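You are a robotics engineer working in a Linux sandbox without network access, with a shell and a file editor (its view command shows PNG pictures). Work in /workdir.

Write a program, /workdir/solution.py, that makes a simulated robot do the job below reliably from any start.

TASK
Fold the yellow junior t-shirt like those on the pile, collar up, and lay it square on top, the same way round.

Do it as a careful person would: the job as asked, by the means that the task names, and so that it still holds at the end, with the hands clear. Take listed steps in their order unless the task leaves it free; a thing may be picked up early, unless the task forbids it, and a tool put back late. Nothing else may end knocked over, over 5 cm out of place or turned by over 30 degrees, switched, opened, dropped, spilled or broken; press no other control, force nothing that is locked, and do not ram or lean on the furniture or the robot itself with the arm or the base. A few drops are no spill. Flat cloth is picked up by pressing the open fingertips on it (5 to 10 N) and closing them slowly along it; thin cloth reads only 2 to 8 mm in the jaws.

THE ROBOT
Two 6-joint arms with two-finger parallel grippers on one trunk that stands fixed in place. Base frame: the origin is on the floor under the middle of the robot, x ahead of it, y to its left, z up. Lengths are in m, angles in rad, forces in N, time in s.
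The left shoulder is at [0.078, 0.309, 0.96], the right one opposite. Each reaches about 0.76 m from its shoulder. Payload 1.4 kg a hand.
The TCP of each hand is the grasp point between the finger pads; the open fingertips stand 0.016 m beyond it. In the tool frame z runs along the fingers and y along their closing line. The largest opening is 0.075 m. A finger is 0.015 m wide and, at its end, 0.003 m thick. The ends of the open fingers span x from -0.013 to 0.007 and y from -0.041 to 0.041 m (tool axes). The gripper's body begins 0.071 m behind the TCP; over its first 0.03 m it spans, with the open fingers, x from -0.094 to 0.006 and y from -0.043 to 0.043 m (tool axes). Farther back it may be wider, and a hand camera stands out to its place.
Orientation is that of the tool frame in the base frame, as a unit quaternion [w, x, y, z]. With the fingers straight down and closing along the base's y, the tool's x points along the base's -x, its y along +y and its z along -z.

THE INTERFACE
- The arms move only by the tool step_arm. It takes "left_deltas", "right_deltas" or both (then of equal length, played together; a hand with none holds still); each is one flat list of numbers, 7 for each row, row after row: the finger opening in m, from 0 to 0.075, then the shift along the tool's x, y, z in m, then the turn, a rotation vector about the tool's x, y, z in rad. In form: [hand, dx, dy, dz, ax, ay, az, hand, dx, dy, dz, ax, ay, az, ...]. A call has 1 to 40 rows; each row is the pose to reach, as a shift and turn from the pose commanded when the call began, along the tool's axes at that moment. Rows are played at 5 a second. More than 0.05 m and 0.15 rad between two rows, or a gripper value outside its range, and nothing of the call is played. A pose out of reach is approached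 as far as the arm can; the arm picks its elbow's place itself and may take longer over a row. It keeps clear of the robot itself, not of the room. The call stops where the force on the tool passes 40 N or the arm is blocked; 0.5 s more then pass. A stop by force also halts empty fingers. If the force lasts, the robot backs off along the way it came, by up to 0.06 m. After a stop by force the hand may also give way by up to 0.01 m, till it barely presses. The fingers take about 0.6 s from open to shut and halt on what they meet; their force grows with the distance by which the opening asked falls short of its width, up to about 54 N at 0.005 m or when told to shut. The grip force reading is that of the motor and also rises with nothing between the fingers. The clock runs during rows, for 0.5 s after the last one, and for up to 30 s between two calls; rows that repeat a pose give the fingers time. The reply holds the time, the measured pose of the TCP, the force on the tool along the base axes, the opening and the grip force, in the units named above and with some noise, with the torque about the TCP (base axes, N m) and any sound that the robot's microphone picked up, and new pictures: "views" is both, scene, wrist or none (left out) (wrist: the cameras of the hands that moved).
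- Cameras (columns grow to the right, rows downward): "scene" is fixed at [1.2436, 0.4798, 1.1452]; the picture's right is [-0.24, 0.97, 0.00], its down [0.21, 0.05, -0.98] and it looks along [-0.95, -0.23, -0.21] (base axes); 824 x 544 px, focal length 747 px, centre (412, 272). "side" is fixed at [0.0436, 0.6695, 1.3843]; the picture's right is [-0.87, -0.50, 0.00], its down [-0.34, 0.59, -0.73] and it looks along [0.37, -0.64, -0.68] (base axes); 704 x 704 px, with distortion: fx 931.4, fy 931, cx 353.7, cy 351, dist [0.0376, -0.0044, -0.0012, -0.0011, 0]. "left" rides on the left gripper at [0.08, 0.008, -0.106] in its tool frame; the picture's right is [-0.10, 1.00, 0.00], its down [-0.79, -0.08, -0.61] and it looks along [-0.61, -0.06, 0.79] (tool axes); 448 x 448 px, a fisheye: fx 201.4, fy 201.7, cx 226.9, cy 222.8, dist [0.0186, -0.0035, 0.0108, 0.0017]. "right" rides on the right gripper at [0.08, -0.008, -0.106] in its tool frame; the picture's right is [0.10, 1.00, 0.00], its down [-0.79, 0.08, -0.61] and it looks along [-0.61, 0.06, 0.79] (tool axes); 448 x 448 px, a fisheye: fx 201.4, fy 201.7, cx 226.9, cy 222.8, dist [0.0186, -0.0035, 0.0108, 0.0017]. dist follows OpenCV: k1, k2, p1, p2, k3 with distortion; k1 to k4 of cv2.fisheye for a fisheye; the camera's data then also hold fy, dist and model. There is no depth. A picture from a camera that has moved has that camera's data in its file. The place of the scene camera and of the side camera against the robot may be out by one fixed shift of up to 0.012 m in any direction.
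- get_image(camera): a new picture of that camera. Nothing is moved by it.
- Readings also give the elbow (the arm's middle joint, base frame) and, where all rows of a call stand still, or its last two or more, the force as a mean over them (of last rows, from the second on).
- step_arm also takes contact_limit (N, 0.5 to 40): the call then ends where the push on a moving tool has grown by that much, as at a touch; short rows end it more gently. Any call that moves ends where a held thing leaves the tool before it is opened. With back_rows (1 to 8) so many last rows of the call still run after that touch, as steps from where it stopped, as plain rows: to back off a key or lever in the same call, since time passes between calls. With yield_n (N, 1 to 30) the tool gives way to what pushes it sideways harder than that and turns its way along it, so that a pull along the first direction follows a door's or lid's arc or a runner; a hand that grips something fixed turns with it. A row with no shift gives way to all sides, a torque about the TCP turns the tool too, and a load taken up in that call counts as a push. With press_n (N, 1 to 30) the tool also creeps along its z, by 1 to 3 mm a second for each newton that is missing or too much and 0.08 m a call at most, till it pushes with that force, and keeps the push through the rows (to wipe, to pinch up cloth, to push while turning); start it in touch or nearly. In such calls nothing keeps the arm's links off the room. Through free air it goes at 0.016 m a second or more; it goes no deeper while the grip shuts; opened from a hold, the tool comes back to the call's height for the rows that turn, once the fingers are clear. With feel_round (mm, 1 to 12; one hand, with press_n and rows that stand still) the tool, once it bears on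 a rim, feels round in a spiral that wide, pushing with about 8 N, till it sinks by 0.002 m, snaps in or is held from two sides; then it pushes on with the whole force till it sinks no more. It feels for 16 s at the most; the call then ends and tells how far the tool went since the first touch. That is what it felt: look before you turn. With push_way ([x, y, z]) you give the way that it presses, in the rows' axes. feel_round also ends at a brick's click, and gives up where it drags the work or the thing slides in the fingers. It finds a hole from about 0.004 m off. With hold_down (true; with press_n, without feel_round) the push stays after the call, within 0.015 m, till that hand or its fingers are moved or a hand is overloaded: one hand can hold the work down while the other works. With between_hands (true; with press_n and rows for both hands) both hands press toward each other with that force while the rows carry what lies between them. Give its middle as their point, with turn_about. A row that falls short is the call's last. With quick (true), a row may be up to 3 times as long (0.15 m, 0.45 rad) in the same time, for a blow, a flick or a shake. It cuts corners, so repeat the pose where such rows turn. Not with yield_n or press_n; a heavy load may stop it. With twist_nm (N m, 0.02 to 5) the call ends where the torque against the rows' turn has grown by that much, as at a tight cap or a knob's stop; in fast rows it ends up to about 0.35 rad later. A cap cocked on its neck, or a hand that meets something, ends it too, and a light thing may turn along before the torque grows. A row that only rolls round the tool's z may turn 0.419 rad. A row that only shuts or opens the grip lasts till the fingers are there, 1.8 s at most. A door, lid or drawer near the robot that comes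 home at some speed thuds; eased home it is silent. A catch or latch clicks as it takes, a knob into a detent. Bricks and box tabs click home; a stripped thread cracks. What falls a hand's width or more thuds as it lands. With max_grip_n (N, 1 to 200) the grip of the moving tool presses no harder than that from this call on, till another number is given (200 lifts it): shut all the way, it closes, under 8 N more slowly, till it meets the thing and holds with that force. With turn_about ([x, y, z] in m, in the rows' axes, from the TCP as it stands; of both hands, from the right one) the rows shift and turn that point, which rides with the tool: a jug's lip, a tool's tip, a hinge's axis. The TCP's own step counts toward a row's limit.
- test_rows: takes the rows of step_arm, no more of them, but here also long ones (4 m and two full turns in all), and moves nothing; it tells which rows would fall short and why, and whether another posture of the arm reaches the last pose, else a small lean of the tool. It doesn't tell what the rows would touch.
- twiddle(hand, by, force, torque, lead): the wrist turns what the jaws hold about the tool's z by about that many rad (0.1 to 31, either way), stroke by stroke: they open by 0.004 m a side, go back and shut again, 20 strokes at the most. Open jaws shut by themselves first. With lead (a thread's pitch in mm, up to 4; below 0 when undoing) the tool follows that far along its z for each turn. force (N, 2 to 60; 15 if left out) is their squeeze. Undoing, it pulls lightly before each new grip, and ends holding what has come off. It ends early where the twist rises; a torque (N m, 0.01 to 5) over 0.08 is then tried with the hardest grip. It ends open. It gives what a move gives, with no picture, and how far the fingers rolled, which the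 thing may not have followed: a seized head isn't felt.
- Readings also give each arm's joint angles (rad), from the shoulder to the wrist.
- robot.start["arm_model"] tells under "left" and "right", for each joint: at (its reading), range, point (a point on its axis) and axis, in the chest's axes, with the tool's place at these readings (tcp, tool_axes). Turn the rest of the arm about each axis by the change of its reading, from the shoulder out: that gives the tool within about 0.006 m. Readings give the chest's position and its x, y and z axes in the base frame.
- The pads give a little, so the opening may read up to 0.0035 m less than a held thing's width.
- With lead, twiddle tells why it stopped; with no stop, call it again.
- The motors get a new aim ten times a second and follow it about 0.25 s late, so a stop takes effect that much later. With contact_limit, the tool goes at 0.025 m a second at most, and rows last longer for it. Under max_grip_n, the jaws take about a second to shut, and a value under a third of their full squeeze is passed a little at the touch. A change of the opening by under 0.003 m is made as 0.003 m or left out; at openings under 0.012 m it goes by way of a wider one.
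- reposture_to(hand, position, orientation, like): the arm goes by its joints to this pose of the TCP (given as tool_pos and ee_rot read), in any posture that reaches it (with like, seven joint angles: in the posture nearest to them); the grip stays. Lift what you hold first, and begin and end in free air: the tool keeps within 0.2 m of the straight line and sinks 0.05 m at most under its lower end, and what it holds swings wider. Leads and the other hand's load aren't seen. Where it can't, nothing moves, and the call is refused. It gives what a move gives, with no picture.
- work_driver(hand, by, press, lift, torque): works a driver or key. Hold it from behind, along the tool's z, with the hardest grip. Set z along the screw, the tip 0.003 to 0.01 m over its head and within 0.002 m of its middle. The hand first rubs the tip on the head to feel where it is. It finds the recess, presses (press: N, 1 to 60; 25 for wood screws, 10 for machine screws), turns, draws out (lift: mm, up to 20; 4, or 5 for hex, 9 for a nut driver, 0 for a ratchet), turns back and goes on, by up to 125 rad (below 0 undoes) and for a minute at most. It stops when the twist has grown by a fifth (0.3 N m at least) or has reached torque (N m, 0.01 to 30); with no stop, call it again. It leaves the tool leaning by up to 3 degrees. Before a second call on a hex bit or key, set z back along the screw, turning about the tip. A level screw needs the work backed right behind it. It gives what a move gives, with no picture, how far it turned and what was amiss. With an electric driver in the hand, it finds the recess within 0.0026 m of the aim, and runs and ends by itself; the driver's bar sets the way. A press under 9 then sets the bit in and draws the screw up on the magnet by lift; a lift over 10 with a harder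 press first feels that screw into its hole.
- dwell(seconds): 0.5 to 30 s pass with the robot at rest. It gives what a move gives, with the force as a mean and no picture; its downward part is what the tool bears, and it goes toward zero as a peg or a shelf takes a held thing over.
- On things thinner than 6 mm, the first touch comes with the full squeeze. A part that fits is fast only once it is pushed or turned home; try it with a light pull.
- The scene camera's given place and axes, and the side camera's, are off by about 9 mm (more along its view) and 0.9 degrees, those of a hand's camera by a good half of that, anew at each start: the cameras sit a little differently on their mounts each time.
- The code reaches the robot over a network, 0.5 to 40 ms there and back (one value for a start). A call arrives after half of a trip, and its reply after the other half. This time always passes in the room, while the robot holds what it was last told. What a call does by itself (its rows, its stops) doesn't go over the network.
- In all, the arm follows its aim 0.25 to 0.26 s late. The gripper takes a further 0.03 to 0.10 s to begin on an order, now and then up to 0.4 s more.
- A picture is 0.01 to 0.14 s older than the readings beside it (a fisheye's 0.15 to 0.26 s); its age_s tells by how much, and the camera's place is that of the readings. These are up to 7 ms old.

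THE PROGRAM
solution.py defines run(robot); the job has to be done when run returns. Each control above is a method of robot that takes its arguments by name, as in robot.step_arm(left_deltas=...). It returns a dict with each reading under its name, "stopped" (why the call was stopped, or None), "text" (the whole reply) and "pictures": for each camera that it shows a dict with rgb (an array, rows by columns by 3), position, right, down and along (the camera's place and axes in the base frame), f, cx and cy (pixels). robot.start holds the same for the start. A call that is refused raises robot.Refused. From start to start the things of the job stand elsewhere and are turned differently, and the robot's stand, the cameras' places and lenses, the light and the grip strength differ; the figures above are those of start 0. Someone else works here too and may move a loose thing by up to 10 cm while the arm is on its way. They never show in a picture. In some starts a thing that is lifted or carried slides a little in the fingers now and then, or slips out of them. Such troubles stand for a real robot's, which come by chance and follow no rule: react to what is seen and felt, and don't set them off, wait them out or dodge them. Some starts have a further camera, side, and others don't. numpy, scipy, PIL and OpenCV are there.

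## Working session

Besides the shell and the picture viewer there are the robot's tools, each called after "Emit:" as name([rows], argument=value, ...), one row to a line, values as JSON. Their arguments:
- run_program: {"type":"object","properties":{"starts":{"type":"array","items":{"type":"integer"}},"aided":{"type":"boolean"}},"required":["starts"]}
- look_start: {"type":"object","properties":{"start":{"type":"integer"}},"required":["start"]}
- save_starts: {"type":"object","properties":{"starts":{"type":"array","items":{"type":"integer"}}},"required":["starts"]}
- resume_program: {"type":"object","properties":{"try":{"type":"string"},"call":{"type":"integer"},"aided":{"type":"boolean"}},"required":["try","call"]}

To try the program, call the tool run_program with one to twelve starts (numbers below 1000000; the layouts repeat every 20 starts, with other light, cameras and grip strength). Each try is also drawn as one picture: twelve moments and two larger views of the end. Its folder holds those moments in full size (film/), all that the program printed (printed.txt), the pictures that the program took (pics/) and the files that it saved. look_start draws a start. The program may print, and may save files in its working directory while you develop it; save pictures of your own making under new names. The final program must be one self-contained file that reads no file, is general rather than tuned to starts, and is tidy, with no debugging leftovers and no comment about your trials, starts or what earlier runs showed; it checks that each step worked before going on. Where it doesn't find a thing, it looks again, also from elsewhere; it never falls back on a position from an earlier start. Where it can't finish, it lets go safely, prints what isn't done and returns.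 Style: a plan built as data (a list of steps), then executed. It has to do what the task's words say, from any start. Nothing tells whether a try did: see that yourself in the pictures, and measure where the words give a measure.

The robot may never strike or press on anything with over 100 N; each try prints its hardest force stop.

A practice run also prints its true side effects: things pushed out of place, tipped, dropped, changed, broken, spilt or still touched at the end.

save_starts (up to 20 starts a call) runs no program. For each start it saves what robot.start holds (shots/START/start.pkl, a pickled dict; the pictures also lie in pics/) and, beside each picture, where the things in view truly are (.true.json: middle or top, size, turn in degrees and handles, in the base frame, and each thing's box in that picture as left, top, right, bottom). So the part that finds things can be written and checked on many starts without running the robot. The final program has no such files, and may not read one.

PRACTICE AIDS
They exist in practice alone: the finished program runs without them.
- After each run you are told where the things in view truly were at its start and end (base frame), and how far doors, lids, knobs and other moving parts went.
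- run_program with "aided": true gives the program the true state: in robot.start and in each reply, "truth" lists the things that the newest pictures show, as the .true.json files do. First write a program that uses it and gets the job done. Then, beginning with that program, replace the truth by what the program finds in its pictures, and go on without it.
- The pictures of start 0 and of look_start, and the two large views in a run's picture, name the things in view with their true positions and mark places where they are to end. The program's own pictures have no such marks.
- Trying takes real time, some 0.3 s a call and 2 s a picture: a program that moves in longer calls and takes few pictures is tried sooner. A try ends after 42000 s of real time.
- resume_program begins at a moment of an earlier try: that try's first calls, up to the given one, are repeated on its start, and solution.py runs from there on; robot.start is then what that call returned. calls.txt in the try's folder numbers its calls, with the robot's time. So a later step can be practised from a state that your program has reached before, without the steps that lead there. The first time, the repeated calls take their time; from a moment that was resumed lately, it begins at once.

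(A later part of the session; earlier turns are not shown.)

```bash
cd /workdir && cat src/c_view.py && cat src/d_find.py
```

```text
# ---------------------------------------------------------------- the hand cameras

class Lens:
    """A hand camera: its fisheye and where it rides on the hand."""

    JAWS = 0.015  # pictures are taken at this opening
    # The outline of the own gripper in the picture.
    GRIPPER = np.array([[200, 187], [250, 187], [264, 214], [305, 258], [318, 295], [345, 315], [347, 358],
                        [305, 380], [310, 448], [150, 448], [155, 382], [116, 358], [114, 318], [140, 292],
                        [150, 258], [188, 215]])

    def __init__(self, picture, hand):
        self.centre, self.focal = np.array([picture["cx"], picture["cy"]]), np.array([picture["f"], picture["fy"]])
        self.distortion = [*picture["dist"][::-1], 1]
        axes = Rotation.from_matrix(np.column_stack([picture[k] for k in ("right", "down", "along")])).as_matrix()
        self.mount = Pose((picture["position"] - hand.tip) @ hand.frame, hand.frame.T @ axes)
        self.sight = self.rays(np.indices(picture["rgb"].shape[:2])[::-1].transpose(1, 2, 0))
        self.clear = cv2.fillPoly((self.sight[..., 2] > np.cos(1.09)).astype(np.uint8), [self.GRIPPER], 0)

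    def bend(self, angle):
        return angle * np.polyval(self.distortion, angle ** 2)

    def rays(self, pixels):
        """Unit rays in the camera's axes."""
        flat = (pixels - self.centre) / self.focal
        seen = length(flat)[..., None] + 1e-12
        angles = np.linspace(0, 1.4, 400)
        angle = np.interp(seen, self.bend(angles), angles)
        return np.concatenate([np.sin(angle) * flat / seen, np.cos(angle)], -1)

    def pixels(self, rays):
        radius = length(rays[..., :2])[..., None] + 1e-12
        angle = np.minimum(np.arctan2(radius, rays[..., 2:]), 1.6)
        return self.bend(angle) * rays[..., :2] / radius * self.focal + self.centre

    def vantages(self, arm, points, over):
        """Postures for a look at the points from above a spot, with the cost of each."""
        shifts = np.arange(-0.15, 0.16, 0.05)
        yaw, tilt, x, y, z = combinations(rad(np.arange(-90, 91, 30)), rad(np.arange(-15, 61, 15)),
                                          shifts, shifts, [1.04, 1.09, 1.14])
        heading = bearing(over - arm.base)
        places = at(over, 0) + np.column_stack([x, y, z])
        frames = downward(heading + yaw, tilt, heading)
        tips = places - frames @ self.mount.tip
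        q, _, freedom = arm.postures(tips, frames)
        pixels = self.pixels((points - places[:, None]) @ frames @ self.mount.frame)
        depth = cv2.distanceTransform(np.pad(self.clear, 1), cv2.DIST_L2, 3)[1:-1, 1:-1]
        shown = np.minimum(1, cv2.remap(depth, pixels.astype(np.float32), None, cv2.INTER_LINEAR) / 20).mean(1)
        fault = 40 * np.maximum(0, 0.15 - freedom) + 100 * np.maximum(0, TRAVEL - tips[:, 2])
        return q, 3 * (1 - shown) + 12 * (x ** 2 + y ** 2) + z - 1 + 0.02 * yaw ** 2 + fault


class View:
    """A picture from a hand camera, with the camera's true place."""

    def __init__(self, hand, lens, rgb, readings, arms):
        self.hand, self.lens, self.rgb, self.q = hand, lens, rgb, readings[hand]
        self.weight = arms[hand].weight(self.q)
        tip, frame = arms[hand].pose(self.q)
        self.position, self.axes = tip + frame @ lens.mount.tip, frame @ lens.mount.frame
        self.clear = self.unobstructed(readings, arms)
        self.yellow, self.red, self.green = self.colours()

    def pixels(self, points):
        return self.lens.pixels((points - self.position) @ self.axes)

    def sample(self, image, points):
        """The image's values where the points (a grid of them) appear."""
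        return cv2.remap(image.astype(np.float32), self.pixels(points).astype(np.float32), None, cv2.INTER_LINEAR)

    def ground(self, pixels, z):
        """The points at height z that the pixels show."""
        rays = self.lens.rays(np.asarray(pixels, float)) @ self.axes.T
        return self.position + rays * (z - self.position[2]) / np.minimum(rays[..., 2:], -1e-3)

    def unobstructed(self, readings, arms):
        """The pixels that show neither the lens's rim nor the robot's arms."""
        clear = self.lens.clear > 0
        other = HANDS[self.hand == "left"]
        for centre, radius in zip(arms[other].balls(readings[other] + arms[other].errors[:6]), Arm.BALLS[:, 4] + 0.025):
            local = (centre - self.position) @ self.axes
            distance = np.linalg.norm(local)
            clear &= self.lens.sight @ local < np.sqrt(max(distance ** 2 - radius ** 2, 0))
        return clear

    def colours(self):
        """Masks of the shirts and of the red and the green of their print, with the colour cast taken out."""
        rgb = cv2.GaussianBlur(self.rgb, (0, 0), 0.7).astype(np.float32) + 4
        below = self.clear & (self.lens.sight @ self.axes[2] < -0.4)
        pale = below & (rgb.min(-1) > 0.7 * rgb.max(-1))
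        grey = np.median(rgb[pale], axis=0) if pale.sum() > 500 else np.full(3, 128.0)
        red, green, blue = np.moveaxis(rgb / grey, -1, 0)
        strongest = np.maximum(red, green)
        limit = np.where(rgb.max(-1) > 250, 0.85, 0.62)
        yellow = self.clear & (strongest > 0.16) & ((blue < limit * strongest) | (red < 0.88 * green))
        holes, _ = ndimage.label(ndimage.binary_fill_holes(yellow) & ~yellow)
        yellow |= (np.bincount(holes.ravel()) < 200)[holes]
        inner = ndimage.binary_erosion(yellow)
        tone = np.log(red / green)
        tone -= np.median(tone[inner & below]) if (inner & below).sum() > 500 else 0.18
        return yellow, inner & (tone > 0.27), inner & (tone < -0.19)

    def landmarks(self):
        """Rays and descriptors of landmarks, and whether each belongs to the room rather than a shirt."""
        grey = cv2.createCLAHE(2, (4, 4)).apply(cv2.cvtColor(self.rgb, cv2.COLOR_RGB2GRAY))
        points, looks = cv2.SIFT_create(700, contrastThreshold=0.02).detectAndCompute(grey, self.clear.astype(np.uint8))
        pixels = np.array([point.pt for point in points]).reshape(-1, 2) - 0.25
        looks = np.sqrt(looks / looks.sum(1, keepdims=True)) if points else np.zeros((0, 128))
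        near_cloth = ndimage.binary_dilation(self.yellow, iterations=8)
        return self.lens.rays(pixels), looks, ~near_cloth[tuple(pixels.astype(int).T[::-1])]


def shared_landmarks(first, second, landmarks):
    """Pairs of rays under which two views see the same landmarks."""
    (rays, looks, _), (other_rays, other_looks, _) = landmarks[first], landmarks[second]
    if min(len(rays), len(other_rays)) < 6:
        return np.zeros((0, 2, 3))
    likeness = looks @ other_looks.T
    index, partner = np.arange(len(likeness)), likeness.argmax(1)
    mutual = likeness.argmax(0)[partner] == index
    best = likeness[index, partner]
    likeness[index, partner] = 0
    pairs = np.stack([rays, other_rays[partner]], 1)
    baseline = second.position - first.position
    miss = (np.cross(baseline, pairs[:, 0] @ first.axes.T) * (pairs[:, 1] @ second.axes.T)).sum(1)
    good = mutual & (1 - best < 0.55 * (1 - likeness.max(1))) & (abs(miss) < 0.16 * length(baseline))
    return pairs[good][:50] if good.sum() >= 6 and length(baseline) > 0.04 else pairs[:0]


def fingertip_ray(views):
    """The ray to the point between the fingertips, which stay dark in all pictures of one camera."""
    left, top = 186, 170
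    lit = np.percentile([view.rgb[top:top + 62, left:left + 80].max(-1) for view in views], 80, axis=0)
    lit = cv2.resize(lit, None, fx=4, fy=4, interpolation=cv2.INTER_CUBIC)
    labels, count = ndimage.label(lit < (np.percentile(lit[-50:], 20) + np.percentile(lit[:100], 25)) / 2)
    if count < 2:
        return None
    ends = []
    for label in np.argsort(np.bincount(labels.ravel())[1:])[-2:] + 1:
        rows, columns = np.nonzero(labels == label)
        ends.append([columns[rows < rows.min() + 16].mean(), rows.min()])
    ends = (np.array(ends) + 0.5) / 4 - 0.5 + [left, top]
    return views[0].lens.rays(ends.mean(0)) if 18 < abs(ends[0, 0] - ends[1, 0]) < 34 else None


class Calibration:
    """Finds the arms' errors from landmarks that several pictures share."""

    EDGE = np.array([0.010, 0.0, 0.0])  # the fingertips' edge that the camera sees, from their middle

    def __init__(self, arms):
        self.arms = arms
        self.views = []
        self.landmarks = {}
        self.links = np.zeros((0, 2), int)
        self.rays = np.zeros((0, 2, 3))
        self.fingertips = {}
        self.ties = []

    def forget_shirts(self):
        """Drop the landmarks on the shirts, which may have moved since."""
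        self.landmarks = {view: [part[marks[2]] for part in marks] for view, marks in self.landmarks.items()}

    def add(self, view):
        self.landmarks[view] = view.landmarks()
        for number, earlier in enumerate(self.views):
            pairs = shared_landmarks(earlier, view, self.landmarks)
            self.rays = np.concatenate([self.rays, pairs])
            self.links = np.concatenate([self.links, np.tile([number, len(self.views)], (len(pairs), 1))])
        self.views.append(view)

    def tie(self, views, pixels, z):
        """Note that these pixels all show one point on the level z."""
        if len(views) > 1:
            self.ties.append(([self.views.index(view) for view in views],
                              np.array([view.lens.rays(pixel) for view, pixel in zip(views, pixels)]), z))

    def cameras(self, errors, views):
        """Places and axes of the cameras under these errors, and how far the fingertips are misread."""
        places, axes, offsets = np.zeros((len(views), 3)), np.zeros((len(views), 3, 3)), np.zeros((len(views), 3))
        for hand, own in zip(HANDS, errors.reshape(2, -1)):
            index = [i for i, view in enumerate(views) if view.hand == hand]
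            if index:
                q, weight = np.array([views[i].q for i in index]), np.array([views[i].weight for i in index])
                mount = views[index[0]].lens.mount
                tip, tool = self.arms[hand].pose(q + own[:6] + own[6:12] * weight)
                places[index] = tip + tool @ (mount.tip + own[15:18]) + own[18:] - self.arms[hand].errors[18:]
                axes[index] = tool @ spin(own[12:15]) @ mount.frame
                offsets[index] = tip + own[18:] - self.arms[hand].pose(q).tip
        return places, axes, offsets

    def misses(self, places, axes):
        """By what angle each pair of rays fails to meet."""
        rays = np.einsum("nkij,nkj->nki", axes[self.links], self.rays)
        normals = np.cross((places[self.links[:, 1]] - places[self.links[:, 0]])[:, None], rays)
        return (normals[:, 0] * rays[:, 1]).sum(1) / np.sqrt((normals ** 2).sum((1, 2)) + 1e-9)

    def tie_misses(self, places, axes):
        """By what angles the rays to each tied point pass it."""
        misses = [np.zeros(0)]
        for index, rays, z in self.ties:
            rays = np.einsum("nij,nj->ni", axes[index], rays)
            ranges = (z - places[index, 2:]) / rays[:, 2:]
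            point = np.average(places[index] + ranges * rays, axis=0, weights=ranges[:, 0] ** -4)
            misses.append((np.cross(rays, point - places[index]) / ranges).ravel())
        return np.concatenate(misses)

    def fingertip_misses(self, errors):
        """By how far each camera's ray to its own fingertips passes them."""
        misses = []
        for hand, own in zip(HANDS, errors.reshape(2, -1)):
            mount, ray = self.fingertips[hand]
            if ray is not None:
                misses.extend(np.cross(spin(own[12:15]) @ mount.frame @ ray, self.EDGE - mount.tip - own[15:18]))
        return np.array(misses)

    def fit(self, tolerances=(0.06, 0.03, 0.015, 0.008, 0.006, 0.005, 0.005)):
        usual, spread = np.tile(Arm.USUAL, 2), np.tile(Arm.SPREAD, 2)
        for hand in HANDS:
            if hand not in self.fingertips:
                views = [view for view in self.views if view.hand == hand]
                self.fingertips[hand] = views[0].lens.mount, fingertip_ray(views)

        def residuals(errors):
            places, axes, offsets = self.cameras(errors, self.views)
            return np.r_[self.misses(places, axes) / 0.005, self.tie_misses(places, axes) / 0.002,
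                         offsets.ravel() / 0.004 / np.sqrt(len(offsets)),
                         self.fingertip_misses(errors) / 0.0007, (errors - usual) / spread]

        errors = np.concatenate([self.arms[hand].errors for hand in HANDS])
        matched = len(self.links)
        tied = matched + sum(rays.size for _, rays, _ in self.ties)
        for tolerance in tolerances:
            now = residuals(errors)
            slopes = np.array([residuals(errors + 1e-4 * step) - now for step in np.diag(spread)]) / 1e-4
            trust = np.ones(len(now))
            trust[:matched] = (1 + (now[:matched] * 0.005 / tolerance) ** 2) ** -2
            trust[matched:tied] = 1 / (1 + abs(now[matched:tied]) * 0.002 / tolerance)
            errors = errors - spread * np.linalg.solve((slopes * trust) @ slopes.T, (slopes * trust) @ now)
        for hand, own in zip(HANDS, errors.reshape(2, -1)):
            self.arms[hand].errors = own
        self.place(self.views)

    def place(self, views):
        errors = np.concatenate([self.arms[hand].errors for hand in HANDS])
        for view, position, axes, _ in zip(views, *self.cameras(errors, views)):
            view.position, view.axes = position, axes
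# ---------------------------------------------------------------- finding things

def disc(radius):
    return np.hypot(*np.mgrid[-radius:radius + 1, -radius:radius + 1]) < radius + 0.5


class Plot:
    """A square grid on the table, for pictures from above."""

    def __init__(self, middle, reach, cell):
        self.middle, self.cell = at(middle, 0), cell
        steps = np.arange(-reach, reach + cell / 2, cell)
        self.points = self.middle + np.stack(np.meshgrid(steps, steps, [0.0], indexing="ij"), -1)[:, :, 0]

    def seen(self, views, images, z):
        """Each view's image on the level z; not a number where that view is blocked."""
        points = self.points + z * UP
        return np.array([np.where(view.sample(view.clear, points) > 0.99, view.sample(image, points), np.nan)
                         for view, image in zip(views, images)])

    def cloth(self, views, z):
        """The cells on the level z that look yellow from everywhere."""
        seen = self.seen(views, [view.yellow for view in views], z)
        return (seen > 0.5).any(0) & ~(seen <= 0.5).any(0)


class Outline:
    """The convex outline of points on the table."""

    def __init__(self, points):
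        self.edges = ConvexHull(np.asarray(points)[:, :2]).equations

    def depth(self, points):
        """How far points lie inside; below zero, outside."""
        return -(points[..., :2] @ self.edges[:, :2].T + self.edges[:, 2]).max(-1)


def find_table(views, pile):
    """The table top: the rectangle round the area about the shirts that looks smooth from all sides."""
    plot = Plot(pile, 1.0, 0.005)
    logs = plot.seen(views, [np.log(view.rgb.mean(-1) + 8) for view in views], TABLE)
    slopes = np.sort(np.hypot(*np.gradient(ndimage.gaussian_filter(logs, (0, 1, 1), truncate=2), axis=(1, 2))), 0)
    slope = np.take_along_axis(slopes, np.isfinite(slopes).sum(0)[None] // 2 % len(views), 0)[0]
    near, ahead = length(plot.points - plot.middle) < 0.45, plot.points[..., 0] > 0.17
    labels, _ = ndimage.label(ndimage.binary_opening(ahead & (slope < 3 * np.nanpercentile(slope[near], 20)), disc(6)))
    top = labels == np.bincount(labels[near & (labels > 0)]).argmax()
    top |= plot.cloth(views, TABLE) & near & ahead & (length(plot.points - plot.middle) < 0.16)
    return Outline(cv2.boxPoints(cv2.minAreaRect(plot.points[top][:, :2].astype(np.float32))))


def rectangle(place, back, front, half_width):
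    """Points round a rectangle about a place, or about many."""
    along, across = combinations([back, (back + front) / 2, front], [-half_width, 0, half_width])
    offsets = np.column_stack([along, across, np.zeros(9)])
    return np.asarray(place.middle)[..., None, :] + offsets @ turn(2, -np.asarray(place.heading))


def pile_points(place):
    return rectangle(place, -HALF[0], *HALF)


Print = namedtuple("Print", "view flag green")  # a view, and the pixels of the flag and of the green under it


def blobs(view, mask, z, least, most):
    """The pixels that show the middles of the mask's patches whose area on the level z fits."""
    labels, count = ndimage.label(mask)
    rim = ndimage.binary_dilation(~view.clear, iterations=3)
    for label, box in enumerate(ndimage.find_objects(labels), 1):
        rows, columns = np.array(np.nonzero(labels[box] == label)) + [[box[0].start], [box[1].start]]
        if len(rows) >= 6 and not rim[rows, columns].any():
            pixels = np.column_stack([columns, rows])
            points = view.ground(pixels, z)
            areas = abs(np.cross(view.ground(pixels + [1, 0], z) - points, view.ground(pixels + [0, 1], z) - points)[:, 2])
            if least < areas.sum() < most:
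                yield view.pixels(areas @ points / areas.sum())


def prints(views, z):
    """Every sight of the shirts' print, taken to lie on the level z."""
    found = []
    for view in views:
        green = ndimage.binary_fill_holes(ndimage.binary_closing(view.green))
        greens = list(blobs(view, green, z, 0.0011, 0.0035))
        for flag in blobs(view, view.red, z, 0.0002, 0.0016):
            found += [Print(view, flag, spot) for spot in greens
                      if 0.05 < np.linalg.norm(view.ground(flag, z) - view.ground(spot, z)) < 0.07]
    return found


def place_of(sights, z):
    """Where a folded shirt lies, from sights of its print; near sights count most."""
    flags, greens = (np.array([sight.view.ground(sight[part], z) for sight in sights]) for part in (1, 2))
    weights = np.linalg.norm(flags - [sight.view.position for sight in sights], axis=1) ** -4.0
    flag, green = (np.average(points, axis=0, weights=weights) for points in (flags, greens))
    heading = bearing(flag - green) - bearing(FLAG - GREEN)
    return Place(at(flag - turn(2, heading) @ FLAG, 0), wrap(heading))


def agreeing(sights, z):
    """The largest group of sights that show the print at one place."""
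    flags = np.array([sight.view.ground(sight.flag, z) for sight in sights]).reshape(-1, 3)
    close = np.linalg.norm(flags[:, None] - flags, axis=-1) < 0.045
    return [sight for sight, member in zip(sights, max(close, key=sum, default=[])) if member]


def rim(plot, cloth, step=0.002):
    """Evenly spaced points round the largest patch, anticlockwise, as complex numbers."""
    cells = max(cv2.findContours(cloth.astype(np.uint8), cv2.RETR_EXTERNAL, cv2.CHAIN_APPROX_NONE)[0], key=len)[:, 0]
    points = ndimage.gaussian_filter1d(plot.points[cells[:, 1], cells[:, 0]] @ [1, 1j, 0], 1, mode="wrap")
    points = np.r_[points, points[0]]
    way = np.r_[0, np.cumsum(abs(np.diff(points)))]
    return np.interp(np.arange(0, way[-1], step), way, points)


def flat(number):
    """The point or direction on the table that a complex number stands for."""
    return np.stack([number.real, number.imag, 0 * number.real], -1)


def right_angles(points, step=0.002):
    """Where a rim makes a clean right angle: the corner, the ways of its long and short leg, and the misfit."""
    found = []
    for points, left in ((points, 1j), (points[::-1], -1j)):
        offsets = np.arange(-32, 20)
        ideal = np.where(offsets < 0, 1, left) * offsets * step
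        parts = points[(np.arange(len(points))[:, None] + offsets) % len(points)]
        ways = np.exp(1j * np.angle(parts @ (ideal - ideal.mean()).conj()))
        corners = parts.mean(1) - ways * ideal.mean()
        misfits = np.sqrt((abs(parts - corners[:, None] - ways[:, None] * ideal) ** 2).mean(1))
        best = (misfits == ndimage.minimum_filter1d(misfits, 21, mode="wrap")) & (misfits < 0.003)
        found += zip(corners[best], -ways[best], left * ways[best], misfits[best])
    return found


class Shape:
    """The loose shirt as seen from above."""

    def __init__(self, views, middle, table, pile):
        self.plot = plot = Plot(middle, 0.4, 0.002)
        room = (table.depth(plot.points) > -0.06) & (Outline(pile_points(pile)).depth(plot.points) < -0.012)
        labels, _ = ndimage.label(ndimage.binary_opening(plot.cloth(views, TABLE + 0.004) & room, disc(2)))
        self.cloth = ndimage.binary_fill_holes(labels == 1 + np.bincount(labels.ravel(), minlength=2)[1:].argmax())
        self.area = self.cloth.sum() * plot.cell ** 2
        if self.area < 0.01:
            raise Setback("the loose shirt is not in sight")
        self.sights = ndimage.binary_dilation(self.cloth, iterations=25) & (
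            plot.seen(views, [view.yellow for view in views], TABLE + 0.004) > 0.5)
        self.rim = rim(plot, self.cloth)
        self.middle = plot.points[self.cloth].mean(0)

    def cuff(self):
        """A corner that lies flat and looks square from most sides, and the ways of its long and short edge."""
        found = [angle for sight in self.sights if (sight & self.cloth).sum() > 700
                 for angle in right_angles(rim(self.plot, sight)) if abs(angle[0] - self.rim).min() < 0.018]
        if not found:
            return None
        corners, longs, shorts, misfits = map(np.array, zip(*found))
        votes = ((abs(corners[:, None] - corners) < 0.02) & (abs(longs[:, None] - longs) < 0.3)
                 & (abs(shorts[:, None] - shorts) < 0.3)) / (1 + (misfits / 0.0012) ** 2)
        return [flat(np.average(part, weights=max(votes, key=sum))) for part in (corners, longs, shorts)]

    def end(self, heading):
        """The left and the right corner of the end that points against this heading."""
        points = flat(self.rim)
        along = points @ unit(heading)
        points = points[along < along.min() + 0.14]
        return [points[(points @ unit(heading + side * 0.75 * np.pi)).argmax()] for side in (1, -1)]

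    def farthest(self, point):
        points = flat(self.rim)
        return points[length(points - point).argmax()]
```

```bash
cd /workdir && cat src/e_push.py && cat src/f_site.py
```

```text
# ---------------------------------------------------------------- pushing the pile back

# A fingertip pushes on a face (0: toward the collar, then on round to the left), so far to the left
# of its middle, over that distance; slant is the pile's sideways share of the way.
Stroke = namedtuple("Stroke", "face side distance slant")
GYRATION = 0.0066  # square of the radius at which the table's friction acts on the pile


def pushed(place, stroke, share=1.0):
    """Where a stroke, or a share of it, leaves the pile."""
    distance = share * stroke.distance
    swing = -distance * (stroke.side + HALF[stroke.face % 2] * stroke.slant) / GYRATION
    way = place.heading + stroke.face * np.pi / 2 + swing / 2
    chord = (distance * np.sinc(swing / 2 / np.pi))[..., None]
    return Place(place.middle + chord * (unit(way) + stroke.slant[..., None] * unit(way + np.pi / 2)),
                 place.heading + swing)


def contact(place, stroke):
    """Where the fingertip is when it touches the pile, and which way it pushes."""
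    way = place.heading + stroke.face * np.pi / 2
    depth = HALF[stroke.face % 2]
    return place.middle - depth[..., None] * unit(way) + stroke.side[..., None] * unit(way + np.pi / 2), way


def misplacement(place, goal):
    return length(place.middle - goal.middle), abs(wrap(place.heading - goal.heading))


def select(record, index):
    return type(record)(*(field[index] for field in record))


class Pusher:
    """Plans strokes on the pile's lowest shirt that take the pile home, with the folded shirt riding on it."""

    TOP = PILE_TOP + 0.04
    # How far from the arm's base a fingertip can push, by the angle between the push and the arm.
    REACH = rad([0, 45, 60, 75, 90, 105, 120, 150, 180]), [0.73, 0.71, 0.66, 0.62, 0.57, 0.49, 0.47, 0.40, 0.38]
    CELL, CELLS = np.array([0.02, 0.02, rad(10)]), np.array([35, 41, 29])  # the grid of places round home
    HOPELESS = 8.0
    # The corners of the closed fingertips, and the rest of the hand: fingers, body, rail, camera and wrist.
    FINGERTIPS = np.column_stack(combinations([-0.005, 0.01], [-0.004, 0.004], [0.0]))
    HAND = np.array([(x, side * y, -z) for side in (-1, 1) for x, y, z in [
        *((x, 0.006, z) for z in (0.025, 0.045, 0.065, 0.087) for x in (0.01, -0.01 - 0.93 * z)),
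        (0.01, 0.043, 0.087), (-0.091, 0.043, 0.087), (-0.037, 0.068, 0.116), (-0.105, 0, 0.116),
        (0.075, 0.02, 0.1), (0.105, 0.02, 0.125), (-0.041, 0.04, 0.18)]])

    def __init__(self, arms, table, home):
        """Work out, for a grid of places, the cost of getting home from each."""
        self.arms, self.table, self.home = arms, table, home
        x, y, swing = combinations(*((np.arange(n) - n // 2) * cell for n, cell in zip(self.CELLS, self.CELL)))
        places = Place(home.middle + np.column_stack([x, y, 0 * x]), home.heading + swing)
        usable = np.nonzero((table.depth(places.middle) > 0.08) & (abs(places.middle[:, 0] - 0.5) < 0.26))[0]
        moves = []
        for stroke in map(Stroke._make, zip(*self.strokes(5, [0.02, 0.05, 0.095]))):
            costs = self.cost(select(places, usable), stroke).min(0)
            starts = usable[np.isfinite(costs)]
            moves.append((starts.astype(np.int32), costs[np.isfinite(costs)].astype(np.float32),
                          self.cells(pushed(select(places, starts), stroke))))
        values = self.untidiness(places)
        for _ in range(8):
            self.values = ndimage.gaussian_filter(values.reshape(self.CELLS), 0.4)
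            for starts, costs, ends in moves:
                values[starts] = np.minimum(values[starts], costs + self.lookup(ends))

    @staticmethod
    def strokes(sides, distances):
        """Strokes that keep well away from the pile's corners."""
        face, side, distance, slant = combinations(np.arange(4), np.linspace(-1, 1, sides), distances, [-0.2, 0, 0.2])
        strokes = Stroke(face, side * (HALF[1 - face % 2] - 0.048), distance, slant)
        return select(strokes, abs(pushed(Place(0, 0), strokes).heading) < 0.85)

    def cells(self, places):
        offsets = np.column_stack([(places.middle - self.home.middle)[:, :2], wrap(places.heading - self.home.heading)])
        return (offsets / self.CELL + self.CELLS // 2).T.astype(np.float32)

    def lookup(self, cells):
        return ndimage.map_coordinates(self.values, cells, order=1, cval=self.HOPELESS)

    def untidiness(self, place):
        """The cost of leaving the pile at a place."""
        away, askew = misplacement(place, self.home)
        error = (away / 0.022) ** 2 + (askew / 0.2) ** 2
        return np.minimum(0.2 * error + 0.1 * error ** 2, self.HOPELESS)

    def remaining(self, places):
        """The cost of getting home from each place."""
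        return np.minimum(self.untidiness(places), self.lookup(self.cells(places)))

    def cost(self, place, stroke):
        """The cost of strokes for each hand."""
        margins = 1.0
        for share in (0, 1):
            now = pushed(place, stroke, share)
            tip, way = contact(now, stroke)
            offsets = tip - [[at(self.arms[hand].base, 0)] for hand in HANDS]
            for margin in (self.table.depth(now.middle) - 0.08, self.table.depth(tip - 0.03 * unit(way)),
                           tip[:, 0] - 0.24 - 0.1 * np.maximum(0, np.cos(way)),
                           np.interp(abs(wrap(way - bearing(offsets))), *self.REACH) - length(offsets)):
                margins = np.minimum(margins, margin)
        return np.where(margins < 0, np.inf, 0.13 + 10 * stroke.distance ** 2 + 6 * np.maximum(0, 0.02 - margins))

    def next_stroke(self, place):
        """The best stroke, with its hand and path; None if the pile is best left where it is."""
        strokes = self.strokes(13, np.arange(0.012, 0.1, 0.012))
        totals = self.cost(place, strokes) + self.remaining(pushed(place, strokes))
        for side, index in zip(*np.unravel_index(np.argsort(totals, axis=None)[:150], totals.shape)):
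            if totals[side, index] < self.untidiness(place):
                path = self.path(HANDS[side], place, select(strokes, index))
                if path is not None:
                    return HANDS[side], select(strokes, index), path
        return None

    def postures(self, hand, tip, way):
        """Postures, with their costs, in which the closed fingertips alone touch the pile, and only its lowest shirt."""
        arm = self.arms[hand]
        heading = bearing(tip - arm.base)
        yaw, tilt, lean = combinations(rad(np.arange(-110, 111, 10)), rad([13, 20, 28, 38]), rad(np.arange(-10, 51, 10)))
        frames = spin(-tilt[:, None] * unit(way + np.pi / 2)) @ downward(heading + yaw, lean, heading)
        ends, body = (points @ frames.transpose(0, 2, 1) for points in (self.FINGERTIPS, self.HAND))
        leading = ends[np.arange(len(ends)), (ends @ unit(way)).argmax(1)]
        lowest = ends[..., 2].min(1)
        q, _ = solved = arm.solve(tip - np.column_stack([leading[:, :2], lowest]), frames)
        freedom = arm.freedom(*solved, arm.pose(q).tip, frames)
        heights = body[..., 2] - lowest[:, None]
        behind = np.minimum(*((leading[:, None] - body) @ unit(way + error) for error in (-0.2, 0.2)))
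        clearance = np.minimum(np.maximum(TABLE + heights - self.TOP - 0.01, behind - 0.2 * heights), heights - 0.008).min(1)
        fault = 40 * np.maximum(0, 0.08 - freedom) + 300 * np.maximum(0, np.maximum(-clearance, leading[:, 2] - lowest - 0.009))
        return q, fault + 0.2 * (1 + frames[:, 2, 2]) + 30 * np.maximum(0, 0.003 - clearance)

    def path(self, hand, place, stroke):
        """The arm's postures from before a stroke till after it; None if it has none."""
        tips, ways = contact(pushed(place, stroke, np.array([0, 0, 0.25, 0.5, 0.75, 1, 1])), stroke)
        ahead = np.array([-0.025, 0, 0.006, 0.006, 0.006, 0.006, -0.022])
        layers = []
        for tip, way in zip(tips + ahead[:, None] * unit(ways) + (TABLE + 0.006) * UP, ways):
            q, cost = self.postures(hand, tip, way)
            q, cost = q[cost < 0.8], cost[cost < 0.8]
            if not len(q):
                return None
            totals = cost[None] + (layers[-1][2][:, None] + ((q - layers[-1][0][:, None]) ** 2).sum(-1) if layers else 0)
            layers.append((q, totals.argmin(0), totals.min(0)))
        choice, path = layers[-1][2].argmin(), []
        for q, came_from, _ in layers[::-1]:
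            path.insert(0, q[choice])
            choice = came_from[choice]
        return np.array(path) if abs(np.diff(path, axis=0)).max() < 0.9 else None
# ---------------------------------------------------------------- where the shirt is laid

# A way of laying down what hangs from both hands, which stand abreast. The path gives distance ahead,
# height and forward tilt of the fingers, from a place on that level; the last two give the area covered.
Laying = namedtuple("Laying", "width lean level path extent half_width")

BY_SLEEVES = Laying(0.42, 10, TABLE, [(0, 0.44, 0), (-0.06, 0.34, 0), (0.2, 0.07, 0), (0.23, 0.035, 0)], (0, 0.3), 0.2)
BY_HEM = Laying(0.31, 10, TABLE, [(-0.03, 0.5, 0), (-0.03, 0.45, 0), (0.05, 0.35, 0), (0.31, 0.09, 0), (0.34, 0.04, 0)],
                (0, 0.36), 0.2)
IN_HALF = Laying(0.27, 0, TABLE, [(0.155, 0.43, 0), (0.145, 0.39, 0), (0.055, 0.35, 0), (-0.095, 0.27, 0),
                                  (-0.16, 0.2, 0), (-0.145, 0.15, 0), (0.025, 0.06, 0), (0.075, 0.017, 0)],
                 (-0.11, 0.28), 0.2)
ON_PILE = Laying(0.175, 18, PILE_TOP, [(-0.05, 0.33, 45), (-0.03, 0.27, 50), (0.07, 0.2, 50), (0.125, 0.155, 50),
                                       (0.085, 0.135, 50), (-0.02, 0.07, 55), (-0.06, 0.035, 55)], (0, 0), 0)


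def waypoints(laying, place):
    return [abreast(at(place.middle + ahead * unit(place.heading), laying.level + height), place.heading,
                    laying.width, rad(laying.lean), rad(tilt)) for ahead, height, tilt in laying.path]


def crosswise(place):
    """The same place, facing the shirt's right side."""
    return Place(place.middle, place.heading - np.pi / 2)


def side_grip(place):
    """The hands on the left fold line of the shirt folded in half."""
    return abreast(at(place.middle + 0.098 * unit(place.heading + np.pi / 2), TABLE), place.heading - np.pi / 2,
                   0.165, rad(22))


def strain(motion, path, grip=None):
    """How hard it is for the arms to go along a path and to pinch with given poses."""
    costs = np.array([motion.choose(poses)[1] for poses in path])
    total = 0.04 * costs.sum() + np.maximum(0, costs - 3.2).sum() + costs[-1]
    return total + (2 * motion.choose(grip, level=8)[1] if grip else 0)


def places(xs, ys, headings):
    x, y, heading = combinations(xs, ys, rad(headings))
    return Place(np.column_stack([x, y, 0 * x]), heading)


def overlap(laying, sites, pile):
    """How far the area covered at each site reaches into the pile's room."""
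    local = (pile_points(pile) - sites.middle[:, None]) @ turn(2, sites.heading)
    inside = np.minimum(np.minimum(local[..., 0] - laying.extent[0], laying.extent[1] - local[..., 0]),
                        laying.half_width - abs(local[..., 1]))
    return np.maximum(0, inside.max(1) + 0.02)


def cheapest(costs, further):
    """The index whose cost, with its further cost, is the least."""
    best = np.inf, None
    for i in np.argsort(costs):
        if costs[i] < best[0]:
            best = min(best, (costs[i] + further(i), i))
    return best[1]


def spreading_site(motion, table, piles, laying, grip_width):
    """Where the shirt's trailing end is best laid, to be taken up there by both hands."""
    sites = places(np.arange(0.34, 0.56, 0.03), np.arange(-0.2, 0.33, 0.04), np.arange(-15, 61, 15))
    costs = 30 * np.maximum(0, -table.depth(rectangle(sites, -0.04, 0.15, 0.19)).min(1))
    costs += sum(40 * overlap(laying, sites, pile) for pile in piles)
    costs += 3 * (sites.middle[:, 0] - 0.34) + 4 * (sites.middle[:, 1] - 0.08) ** 2 + 0.3 * sites.heading ** 2

    def effort(i):
        site = select(sites, i)
        path = waypoints(laying, site)
        return strain(motion, [path[1], path[-1]], abreast(at(site.middle, TABLE), site.heading, grip_width, rad(10)))

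    return select(sites, cheapest(costs, effort))


def folding_sites(motion, table, pusher):
    """Places for the shirt folded in half and for the pile beside it, where both arms work best."""
    halves = places(np.arange(0.44, 0.59, 0.035), np.arange(-0.1, 0.19, 0.04), [35, 45, 55])
    overhang = np.maximum(0, -table.depth(rectangle(halves, -0.1, 0.28, 0.14)).min(1))
    half_costs = 30 * overhang
    for i in np.nonzero(overhang < 0.04)[0]:
        site = select(halves, i)
        half_costs[i] += strain(motion, [waypoints(IN_HALF, site)[k] for k in (0, 4, -1)], side_grip(site))
    half_costs[overhang >= 0.04] = np.inf
    piles = places(np.arange(0.37, 0.59, 0.03), np.arange(-0.36, 0.37, 0.04), [50, 60, 70, 80])
    pile_costs = np.where(table.depth(piles.middle) > 0.1, pusher.remaining(piles) + (piles.middle[:, 1] > 0), np.inf)
    pairs = np.array([half_costs + 40 * overlap(IN_HALF, halves, pile) for pile in map(Place._make, zip(*piles))])
    pile_costs += pairs.min(1)
    best = np.inf, None
    for i in np.argsort(pile_costs):
        if pile_costs[i] < best[0]:
            path = waypoints(ON_PILE, crosswise(select(piles, i)))
            best = min(best, (pile_costs[i] + strain(motion, [path[k] for k in (0, 3, -1)]), i))
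    return select(halves, pairs[best[1]].argmin()), select(piles, best[1]), best[0]
```

```bash
cd /workdir && cat src/g_job.py && cat dev/devrun.py && cat solution.py && cat dev/shape.py && cat dev/ed.py && cat dev/build.py
```

```text
# ---------------------------------------------------------------- the job

# Where the right hand looks round at first (the left mirrors it): fingertip, yaw, tilt, way of the tilt.
SURVEY = [((0.42, -0.14, 0.97), 0, 0, 0), ((0.50, -0.26, 0.98), 95, 15, 0), ((0.56, -0.24, 1.08), 15, 50, 15),
          ((0.60, -0.20, 0.95), -60, 35, 10), ((0.33, -0.20, 0.93), 50, 20, 100), ((0.42, -0.36, 0.97), -105, 0, 0),
          ((0.42, -0.42, 0.99), -15, 20, -105)]


def other(hand):
    return HANDS[hand == "left"]


class Job:
    log = hook = staticmethod(lambda *a: None)  # DEV

    def __init__(self, robot):
        self.motion = Motion(robot)
        self.arms = self.motion.arms
        self.lenses = {hand: Lens(robot.start["pictures"][hand], self.arms[hand].pose(self.motion.reading(hand)))
                       for hand in HANDS}
        self.calibration = Calibration(self.arms)
        self.table = self.shirt = None  # outlines
        self.pile = self.home = None  # where the pile is, and where it belongs
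        self.half_site = self.pile_site = None  # where the shirt is folded in half, and the pile waits for it
        self.pusher = None
        self.top_print = None  # once the shirt is on the pile: the pile's place as seen from the shirt's

    # ---- looking

    def photograph(self, joints, hands=None):
        """Go to these joints and take a picture with each of the hands."""
        self.motion.jaws.update(dict.fromkeys(joints, Lens.JAWS))
        self.motion.glide(joints, hold=2, views="wrist")
        readings = {hand: self.motion.reading(hand) for hand in HANDS}
        views = [View(hand, self.lenses[hand], self.motion.reply["pictures"][hand]["rgb"], readings, self.arms)
                 for hand in hands or joints]
        self.calibration.place(views)
        for view in views:
            self.calibration.add(view)
        return views

    def look(self, points, spots):
        """Look at points from above a spot for each hand; a hand with none keeps out of the way."""
        options = {hand: self.lenses[hand].vantages(arm, points, spots[hand]) if hand in spots
                   else (arm.parked[None], np.zeros(1)) for hand, arm in self.arms.items()}
        return self.photograph(self.motion.pick(options)[0], spots)

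    def nearer_hand(self, point):
        return min(HANDS, key=lambda hand: length(point - self.arms[hand].base))

    def tie(self, sights, z):
        for part in (1, 2):
            self.calibration.tie([sight.view for sight in sights], [sight[part] for sight in sights], z)
        self.calibration.fit()

    def survey(self):
        """Look all round: find the arms' errors, the pile, the table and the loose shirt."""
        views = []
        for tip, yaw, tilt, toward in SURVEY:
            poses = {hand: Pose(np.array(tip) * [1, side, 1], downward(rad(side * yaw), rad(tilt), rad(side * toward)))
                     for hand, side in zip(HANDS, (-1, 1))}
            views += self.photograph(self.motion.choose(poses)[0])
        self.calibration.fit()
        sights = agreeing(prints(views, PRINT_LEVEL), PRINT_LEVEL)
        if not sights:
            raise Setback("the pile is not in sight")
        self.tie(sights, PRINT_LEVEL)
        self.pile = self.home = place_of(sights, PRINT_LEVEL)
        self.table = find_table(views, self.pile.middle)
        self.middle = self.loose_cloth(views, Plot(self.pile.middle, 0.7, 0.005)).mean(0)
        self.pusher = Pusher(self.arms, self.table, self.home)
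        self.half_site, self.pile_site, _ = folding_sites(self.motion, self.table, self.pusher)

    def loose_cloth(self, views, plot):
        """The points of the largest patch of cloth on the table that is not the pile."""
        cloth = plot.cloth(views, TABLE + 0.004) & (self.table.depth(plot.points) > -0.06)
        cloth &= Outline(pile_points(self.pile)).depth(plot.points) < -0.012
        labels, count = ndimage.label(ndimage.binary_opening(cloth, disc(round(0.004 / plot.cell))))
        points = plot.points[labels == 1 + np.bincount(labels.ravel(), minlength=2)[1:].argmax()]
        if len(points) * plot.cell ** 2 < 0.01:
            raise Setback("the loose shirt is not in sight")
        return points

    def find_shirt(self, reach):
        """Look at the loose shirt from four sides."""
        points = at(self.middle, TABLE) + np.vstack([reach * unit(np.arange(8) * np.pi / 4), np.zeros(3)])
        self.calibration.forget_shirts()
        views = []
        for way in rad([45, 135]):
            views += self.look(points, {"left": self.middle + 0.14 * unit(way), "right": self.middle - 0.14 * unit(way)})
        self.calibration.fit()
        self.shirt = Shape(views, self.middle, self.table, self.pile)
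        self.middle = self.shirt.middle

    # ---- the shirt

    def take(self, left, right, lean, jaws):
        """Pinch the cloth at two spots and raise it a little; gives the width between them."""
        across = at(left - right, 0)
        spots = abreast(at((left + right) / 2, TABLE), bearing(across) - np.pi / 2, length(across), rad(lean))
        self.motion.jaws.update(dict.fromkeys(HANDS, jaws))
        self.motion.hover(spots)
        self.motion.pinch(spots, jaws)
        self.check_hold()
        return spots

    def check_hold(self):
        for hand in HANDS:
            if self.motion.opening(hand) < 0.0008:
                raise Setback(f"the {hand} hand holds no cloth")

    def hang_and_lay(self, spots, laying, site, stride, tension):
        """Lift what the hands have pinched, draw it taut by feel, and lay it down."""
        width = length(spots["left"].tip - spots["right"].tip)
        path = [{hand: Pose(tip + height * UP, frame) for hand, (tip, frame) in spots.items()} for height in (0.02, 0.14)]
        while width < 0.56:
            self.motion.carry(path + waypoints(laying._replace(width=width), site)[:1])
            excess = self.motion.tension() - tension
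            self.log('   width %.3f tension %.3f' % (width, excess + tension))
            if excess > -0.008:
                width -= np.clip(excess / 0.6, -0.02, 0.04)
                break
            path, width = [], width + stride
        self.check_hold()
        self.hook('hang')
        self.motion.carry(waypoints(laying._replace(width=width), site))
        self.check_hold()
        self.motion.let_go(HANDS)
        self.middle = site.middle + np.mean(laying.extent) * unit(site.heading)
        self.heading = site.heading

    def open_out(self):
        """Hang the shirt up by a cuff and the point farthest from it, and lay it down with the hem toward the robot."""
        site = spreading_site(self.motion, self.table, [self.pile], BY_SLEEVES, 0.28)
        self.find_shirt(0.12)
        self.hook('heap')
        corner, along, inward = self.shirt.cuff()
        far = self.shirt.farthest(corner)
        spots = corner + 0.03 * along + 0.017 * inward, far + 0.018 * (corner - far) / length(corner - far)
        self.hang_and_lay(self.take(*sorted(spots, key=lambda spot: -spot[1]), 28, 0.05), BY_SLEEVES, site, 0.05, 0.028)

    def turn_over(self):
        """Hang the shirt up by its hem, and lay it down on its face with the collar toward the robot."""
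        site = spreading_site(self.motion, self.table, [self.pile], BY_HEM, 0.25)
        self.find_shirt(0.18)
        self.hook('hem')
        left, right = self.shirt.end(self.heading)
        across = (left - right) / length(left - right)
        inward = np.cross(across, UP)
        self.hang_and_lay(self.take(left + 0.02 * (inward - across), right + 0.02 * (inward + across), 10, 0.035),
                          BY_HEM, site, 0.03, 0.02)

    # ---- the pile

    def find_pile(self, both=False):
        """Look where the pile has got to, from further sides if need be."""
        z = PRINT_LEVEL if self.top_print is None else PILE_TOP + 0.02
        middle, hand = self.pile.middle, self.nearer_hand(self.pile.middle)
        points = rectangle(self.pile, -0.09, 0.04, 0.07) + z * UP
        self.calibration.forget_shirts()
        for aside in ([0, 0, 0], [0.1, -0.08, 0], [-0.1, -0.08, 0], [0, 0.12, 0]):
            views = self.look(points, {hand: middle + aside})
            if both:
                views += self.look(points, {other(hand): middle + aside})
            sights = agreeing([sight for sight in prints(views, z)
                               if length(sight.view.ground(sight.flag, z) - at(middle, z)) < 0.16], z)
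            if sights:
                if len(sights) > 1 and self.top_print is None:
                    self.tie(sights, z)
                seen = place_of(sights, z)
                offset, swing = self.top_print or (np.zeros(3), 0)
                self.pile = Place(seen.middle + turn(2, seen.heading) @ offset, seen.heading + swing)
                return
        raise Setback("the pile is not in sight")

    def drag_pile(self, goal, force=18.0):
        """Press on the middle of the pile and slide it, all three shirts as one, toward the goal."""
        motion, (middle, heading) = self.motion, self.pile
        shift, swing = goal.middle - middle, np.clip(wrap(goal.heading - heading), -1.2, 1.2)
        shares = np.linspace(0, 1, 9)
        tips = at(middle, PILE_TOP) + np.minimum(1, 1.6 * shares)[:, None] * shift
        swings = np.maximum(0, 1.6 * shares - 0.6) * swing
        ways = []
        for hand in HANDS:
            for yaw in rad(np.arange(-120, 121, 15)):
                q, costs = zip(*(motion.upright(hand, tip, yaw + part) for tip, part in zip(tips, swings)))
                steps = np.argmax(np.r_[costs, np.inf] > 2.5)
                ways.append((sum(costs[:steps]) + 3 * (len(tips) - steps), len(ways), hand, np.array(q[:steps])))
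        _, _, hand, path = min(ways)
        if len(path) < 2:
            raise Setback("the pile is out of reach")
        arm = self.arms[hand]
        motion.jaws[hand] = 0.075
        motion.hover({hand: arm.pose(path[0])}, park=True)
        motion.touch({hand: arm.pose(path[0])})
        steps = np.diff(arm.pose(path).tip, axis=0, prepend=tips[:1])
        friction = 0.45 * force * steps / np.maximum(length(steps), 0.01)[:, None]
        motion.follow({hand: np.vstack([motion.aimed(hand), arm.pressing(path, friction - force * UP)])}, 0.05, hold=1)
        motion.relax(hand)
        motion.rise([hand])
        self.pile = Place(at(tips[len(path) - 1], 0), heading + swings[len(path) - 1])
        self.find_pile()

    def push_pile(self):
        """Make the best stroke toward the pile's home; tells whether there was one to make."""
        best = self.pusher.next_stroke(self.pile)
        if best:
            hand, stroke, path = best
            self.motion.jaws[hand] = 0.002
            self.motion.hover({hand: self.arms[hand].pose(path[0])}, park=True)
            self.motion.carry([{hand: self.arms[hand].pose(path[0])}], 0.1)
            self.motion.sweep(hand, np.vstack([self.motion.aimed(hand), path]), 0.06)
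            self.motion.rise([hand])
            self.pile = pushed(self.pile, stroke)
            self.find_pile()
        return bool(best)
"""dev only: checkpoints and logging around the job"""
import sys,os,glob,pickle,copyreg,time,traceback; sys.path.insert(0,'/workdir/dev')
import main
from main import *
from spy import Spy,log
np.set_printoptions(precision=3,suppress=True,linewidth=200)
def P(p): return '(%.3f %.3f %.0f)'%(*p.middle[:2],np.degrees(wrap(p.heading)))
def truth(job):
    T=job.motion.robot.truth or []
    sh=[t for t in T if t['name'].startswith('yellow')]; pl=sorted([t for t in T if t['name'].startswith('folded')],key=lambda t:-t['centre'][2])
    return (sh[0] if sh else None),(Place(at(pl[0]['centre'],0),rad(pl[0]['yaw']+90)) if pl else None)
class Pk(pickle.Pickler):
    def __init__(s,f,keep): super().__init__(f); s.keep=keep
    def reducer_override(s,o):
        if isinstance(o,Spy): return (type(None),())
        if isinstance(o,View) and not any(o is k for k in s.keep): return (copyreg._reconstructor,(View,object,None),{k:v for k,v in o.__dict__.items() if k not in('rgb','clear','yellow','red','green')})
        return NotImplemented
def key(r): return '%.1f_%.3f_%.3f'%(r['clock'],r['left_tool_pos'][0],r['right_tool_pos'][1])
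def save(job,tag,extra=None,keep=8):
    r=job.motion.reply; job.motion.reply={k:v for k,v in r.items() if k!='pictures'}
    with open(f'ck_{tag}_{key(r)}.pkl','wb') as f: Pk(f,job.calibration.views[-keep:]).dump((job,extra,job.motion.robot.n,job.motion.robot.truth))
    job.motion.reply=r; log(f'== CK {tag} call {job.motion.robot.n} t={r["clock"]}')
def start(robot):
    spy=Spy(robot)
    if robot.start['clock']==0: return Job(spy),None
    s=os.getcwd().split('_start')[1]; c=[]
    for f in glob.glob(f'/workdir/runs/*_start{s}/ck_*.pkl'):
        t,x,y=map(float,f[:-4].split('_')[-3:]); c.append((abs(t-robot.start['clock'])*.002+abs(x-robot.start['left_tool_pos'][0])+abs(y-robot.start['right_tool_pos'][1]),-os.path.getmtime(f),f))
    d,_,f=min(c); job,extra,spy.n,_=pickle.load(open(f,'rb')); log('resumed',f,d)
    job.motion.robot=spy; job.motion.reply=robot.start
    return job,extra
def load(run,tag):
    f=sorted(glob.glob(f'/workdir/runs/{run}/ck_{tag}_*.pkl'),key=os.path.getmtime)[-1]; job,extra,n,T=pickle.load(open(f,'rb'))
    class R: truth=T
    for a in job.arms.values():
        if len(a.errors)==18: a.errors=np.r_[a.errors,0,0,0]; a.nominal_base=a.__dict__.pop('base')
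    job.motion.robot=R; return job,extra
def L(job): return [(*t['centre'][:2],(t['yaw']+270)%360-180) for t in sorted([t for t in job.motion.robot.truth if t['name'].startswith('folded')],key=lambda t:-t['centre'][2])]
def layers(job): return ' '.join('(%.3f %.3f %.0f)'%l for l in L(job))

def brief(job):
    sh,_=truth(job)
    return 'open %.2f hem %s sleeves %s neck %s'%(sh['lies_open'],*[np.array(sh['own_corners'])[k:k+2].tolist() for k in(0,2)],sh['neck']) if sh else '-'
def hook(job,tag):
    if tag=='hang': job.motion.robot.get_image(camera='scene')
    else: log('  truth',brief(job))
    job.count=getattr(job,'count',0)+1; save(job,tag+(str(job.count) if tag=='hang' else ''),keep=4)
Job.log=staticmethod(log); Job.hook=hook
import sys; sys.path.insert(0,'/workdir/dev')
from devrun import *
def run(robot):
    job,_=start(robot); m=job.motion; job.survey(); job.find_pile(both=True); job.home=job.pile
    log('pile',P(job.pile),P(truth(job)[1]))
    job.open_out(); job.turn_over(); job.find_shirt(.22); job.hook('shoulders')
#!/usr/bin/env python3
"""shape.py RUN tag starts reach size nviews: top views at a checkpoint"""
from devrun import *
from geo import sheet
ims=[]; n=int(sys.argv[6]) if len(sys.argv)>6 else 4; R=float(sys.argv[4])
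for s in sys.argv[3].split(','):
    try: job,_=load(f'{int(sys.argv[1]):03d}_start{s}',sys.argv[2])
    except IndexError: continue
    sh,pl=truth(job); Pl=Plot(job.middle,R,R/200); V=job.calibration.views[-4:]; m=Pl.cloth(V,.742)
    cov=[-(v.sample(v.clear,Pl.points+.745*UP)*m).sum()/m.sum()+.3*length(at(v.position-job.middle,0)) for v in V]
    for k in (np.argsort(cov)[:n] if n<4 else range(4)):
        v=V[k]; im=v.sample(v.rgb,Pl.points+.745*UP).astype('u1'); im[m&~ndimage.binary_erosion(m)]=(255,0,255)
        for k,p in enumerate(list(sh['own_corners'])+[sh['neck']]):
            i,j=((np.array(p)-Pl.points[0,0])[:2]/Pl.cell).astype(int); cv2.circle(im,(int(j),int(i)),3,[(0,0,0),(0,0,0),(255,0,0),(0,0,255),(255,255,255)][k],-1)
        im=im[::-1,::-1].copy(); cv2.putText(im,s+v.hand[0]+' %.2f %.2f'%tuple(job.middle[:2]),(5,18),0,.6,(255,255,255),2); ims.append(im)
sheet(ims,4,'/workdir/v/s.png',int(sys.argv[5]))
def sub(p,*pairs):
    p='/workdir/src/'+p; s=open(p).read()
    for a,b in zip(pairs[::2],pairs[1::2]):
        assert s.count(a)==1,(p,a,s.count(a))
        s=s.replace(a,b)
    open(p,'w').write(s)
def between(p,a,b,new):
    p='/workdir/src/'+p; s=open(p).read(); assert s.count(a)==1,(a,s.count(a)); i=s.index(a); j=s.index(b,i+1) if b else len(s)
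    open(p,'w').write(s[:i]+new+s[j:])
"""join src/*.py into dev/main.py"""
import glob
s='\n\n'.join(open(f).read() for f in sorted(glob.glob('/workdir/src/*.py')))
open('/workdir/dev/main.py','w').write(s)
```

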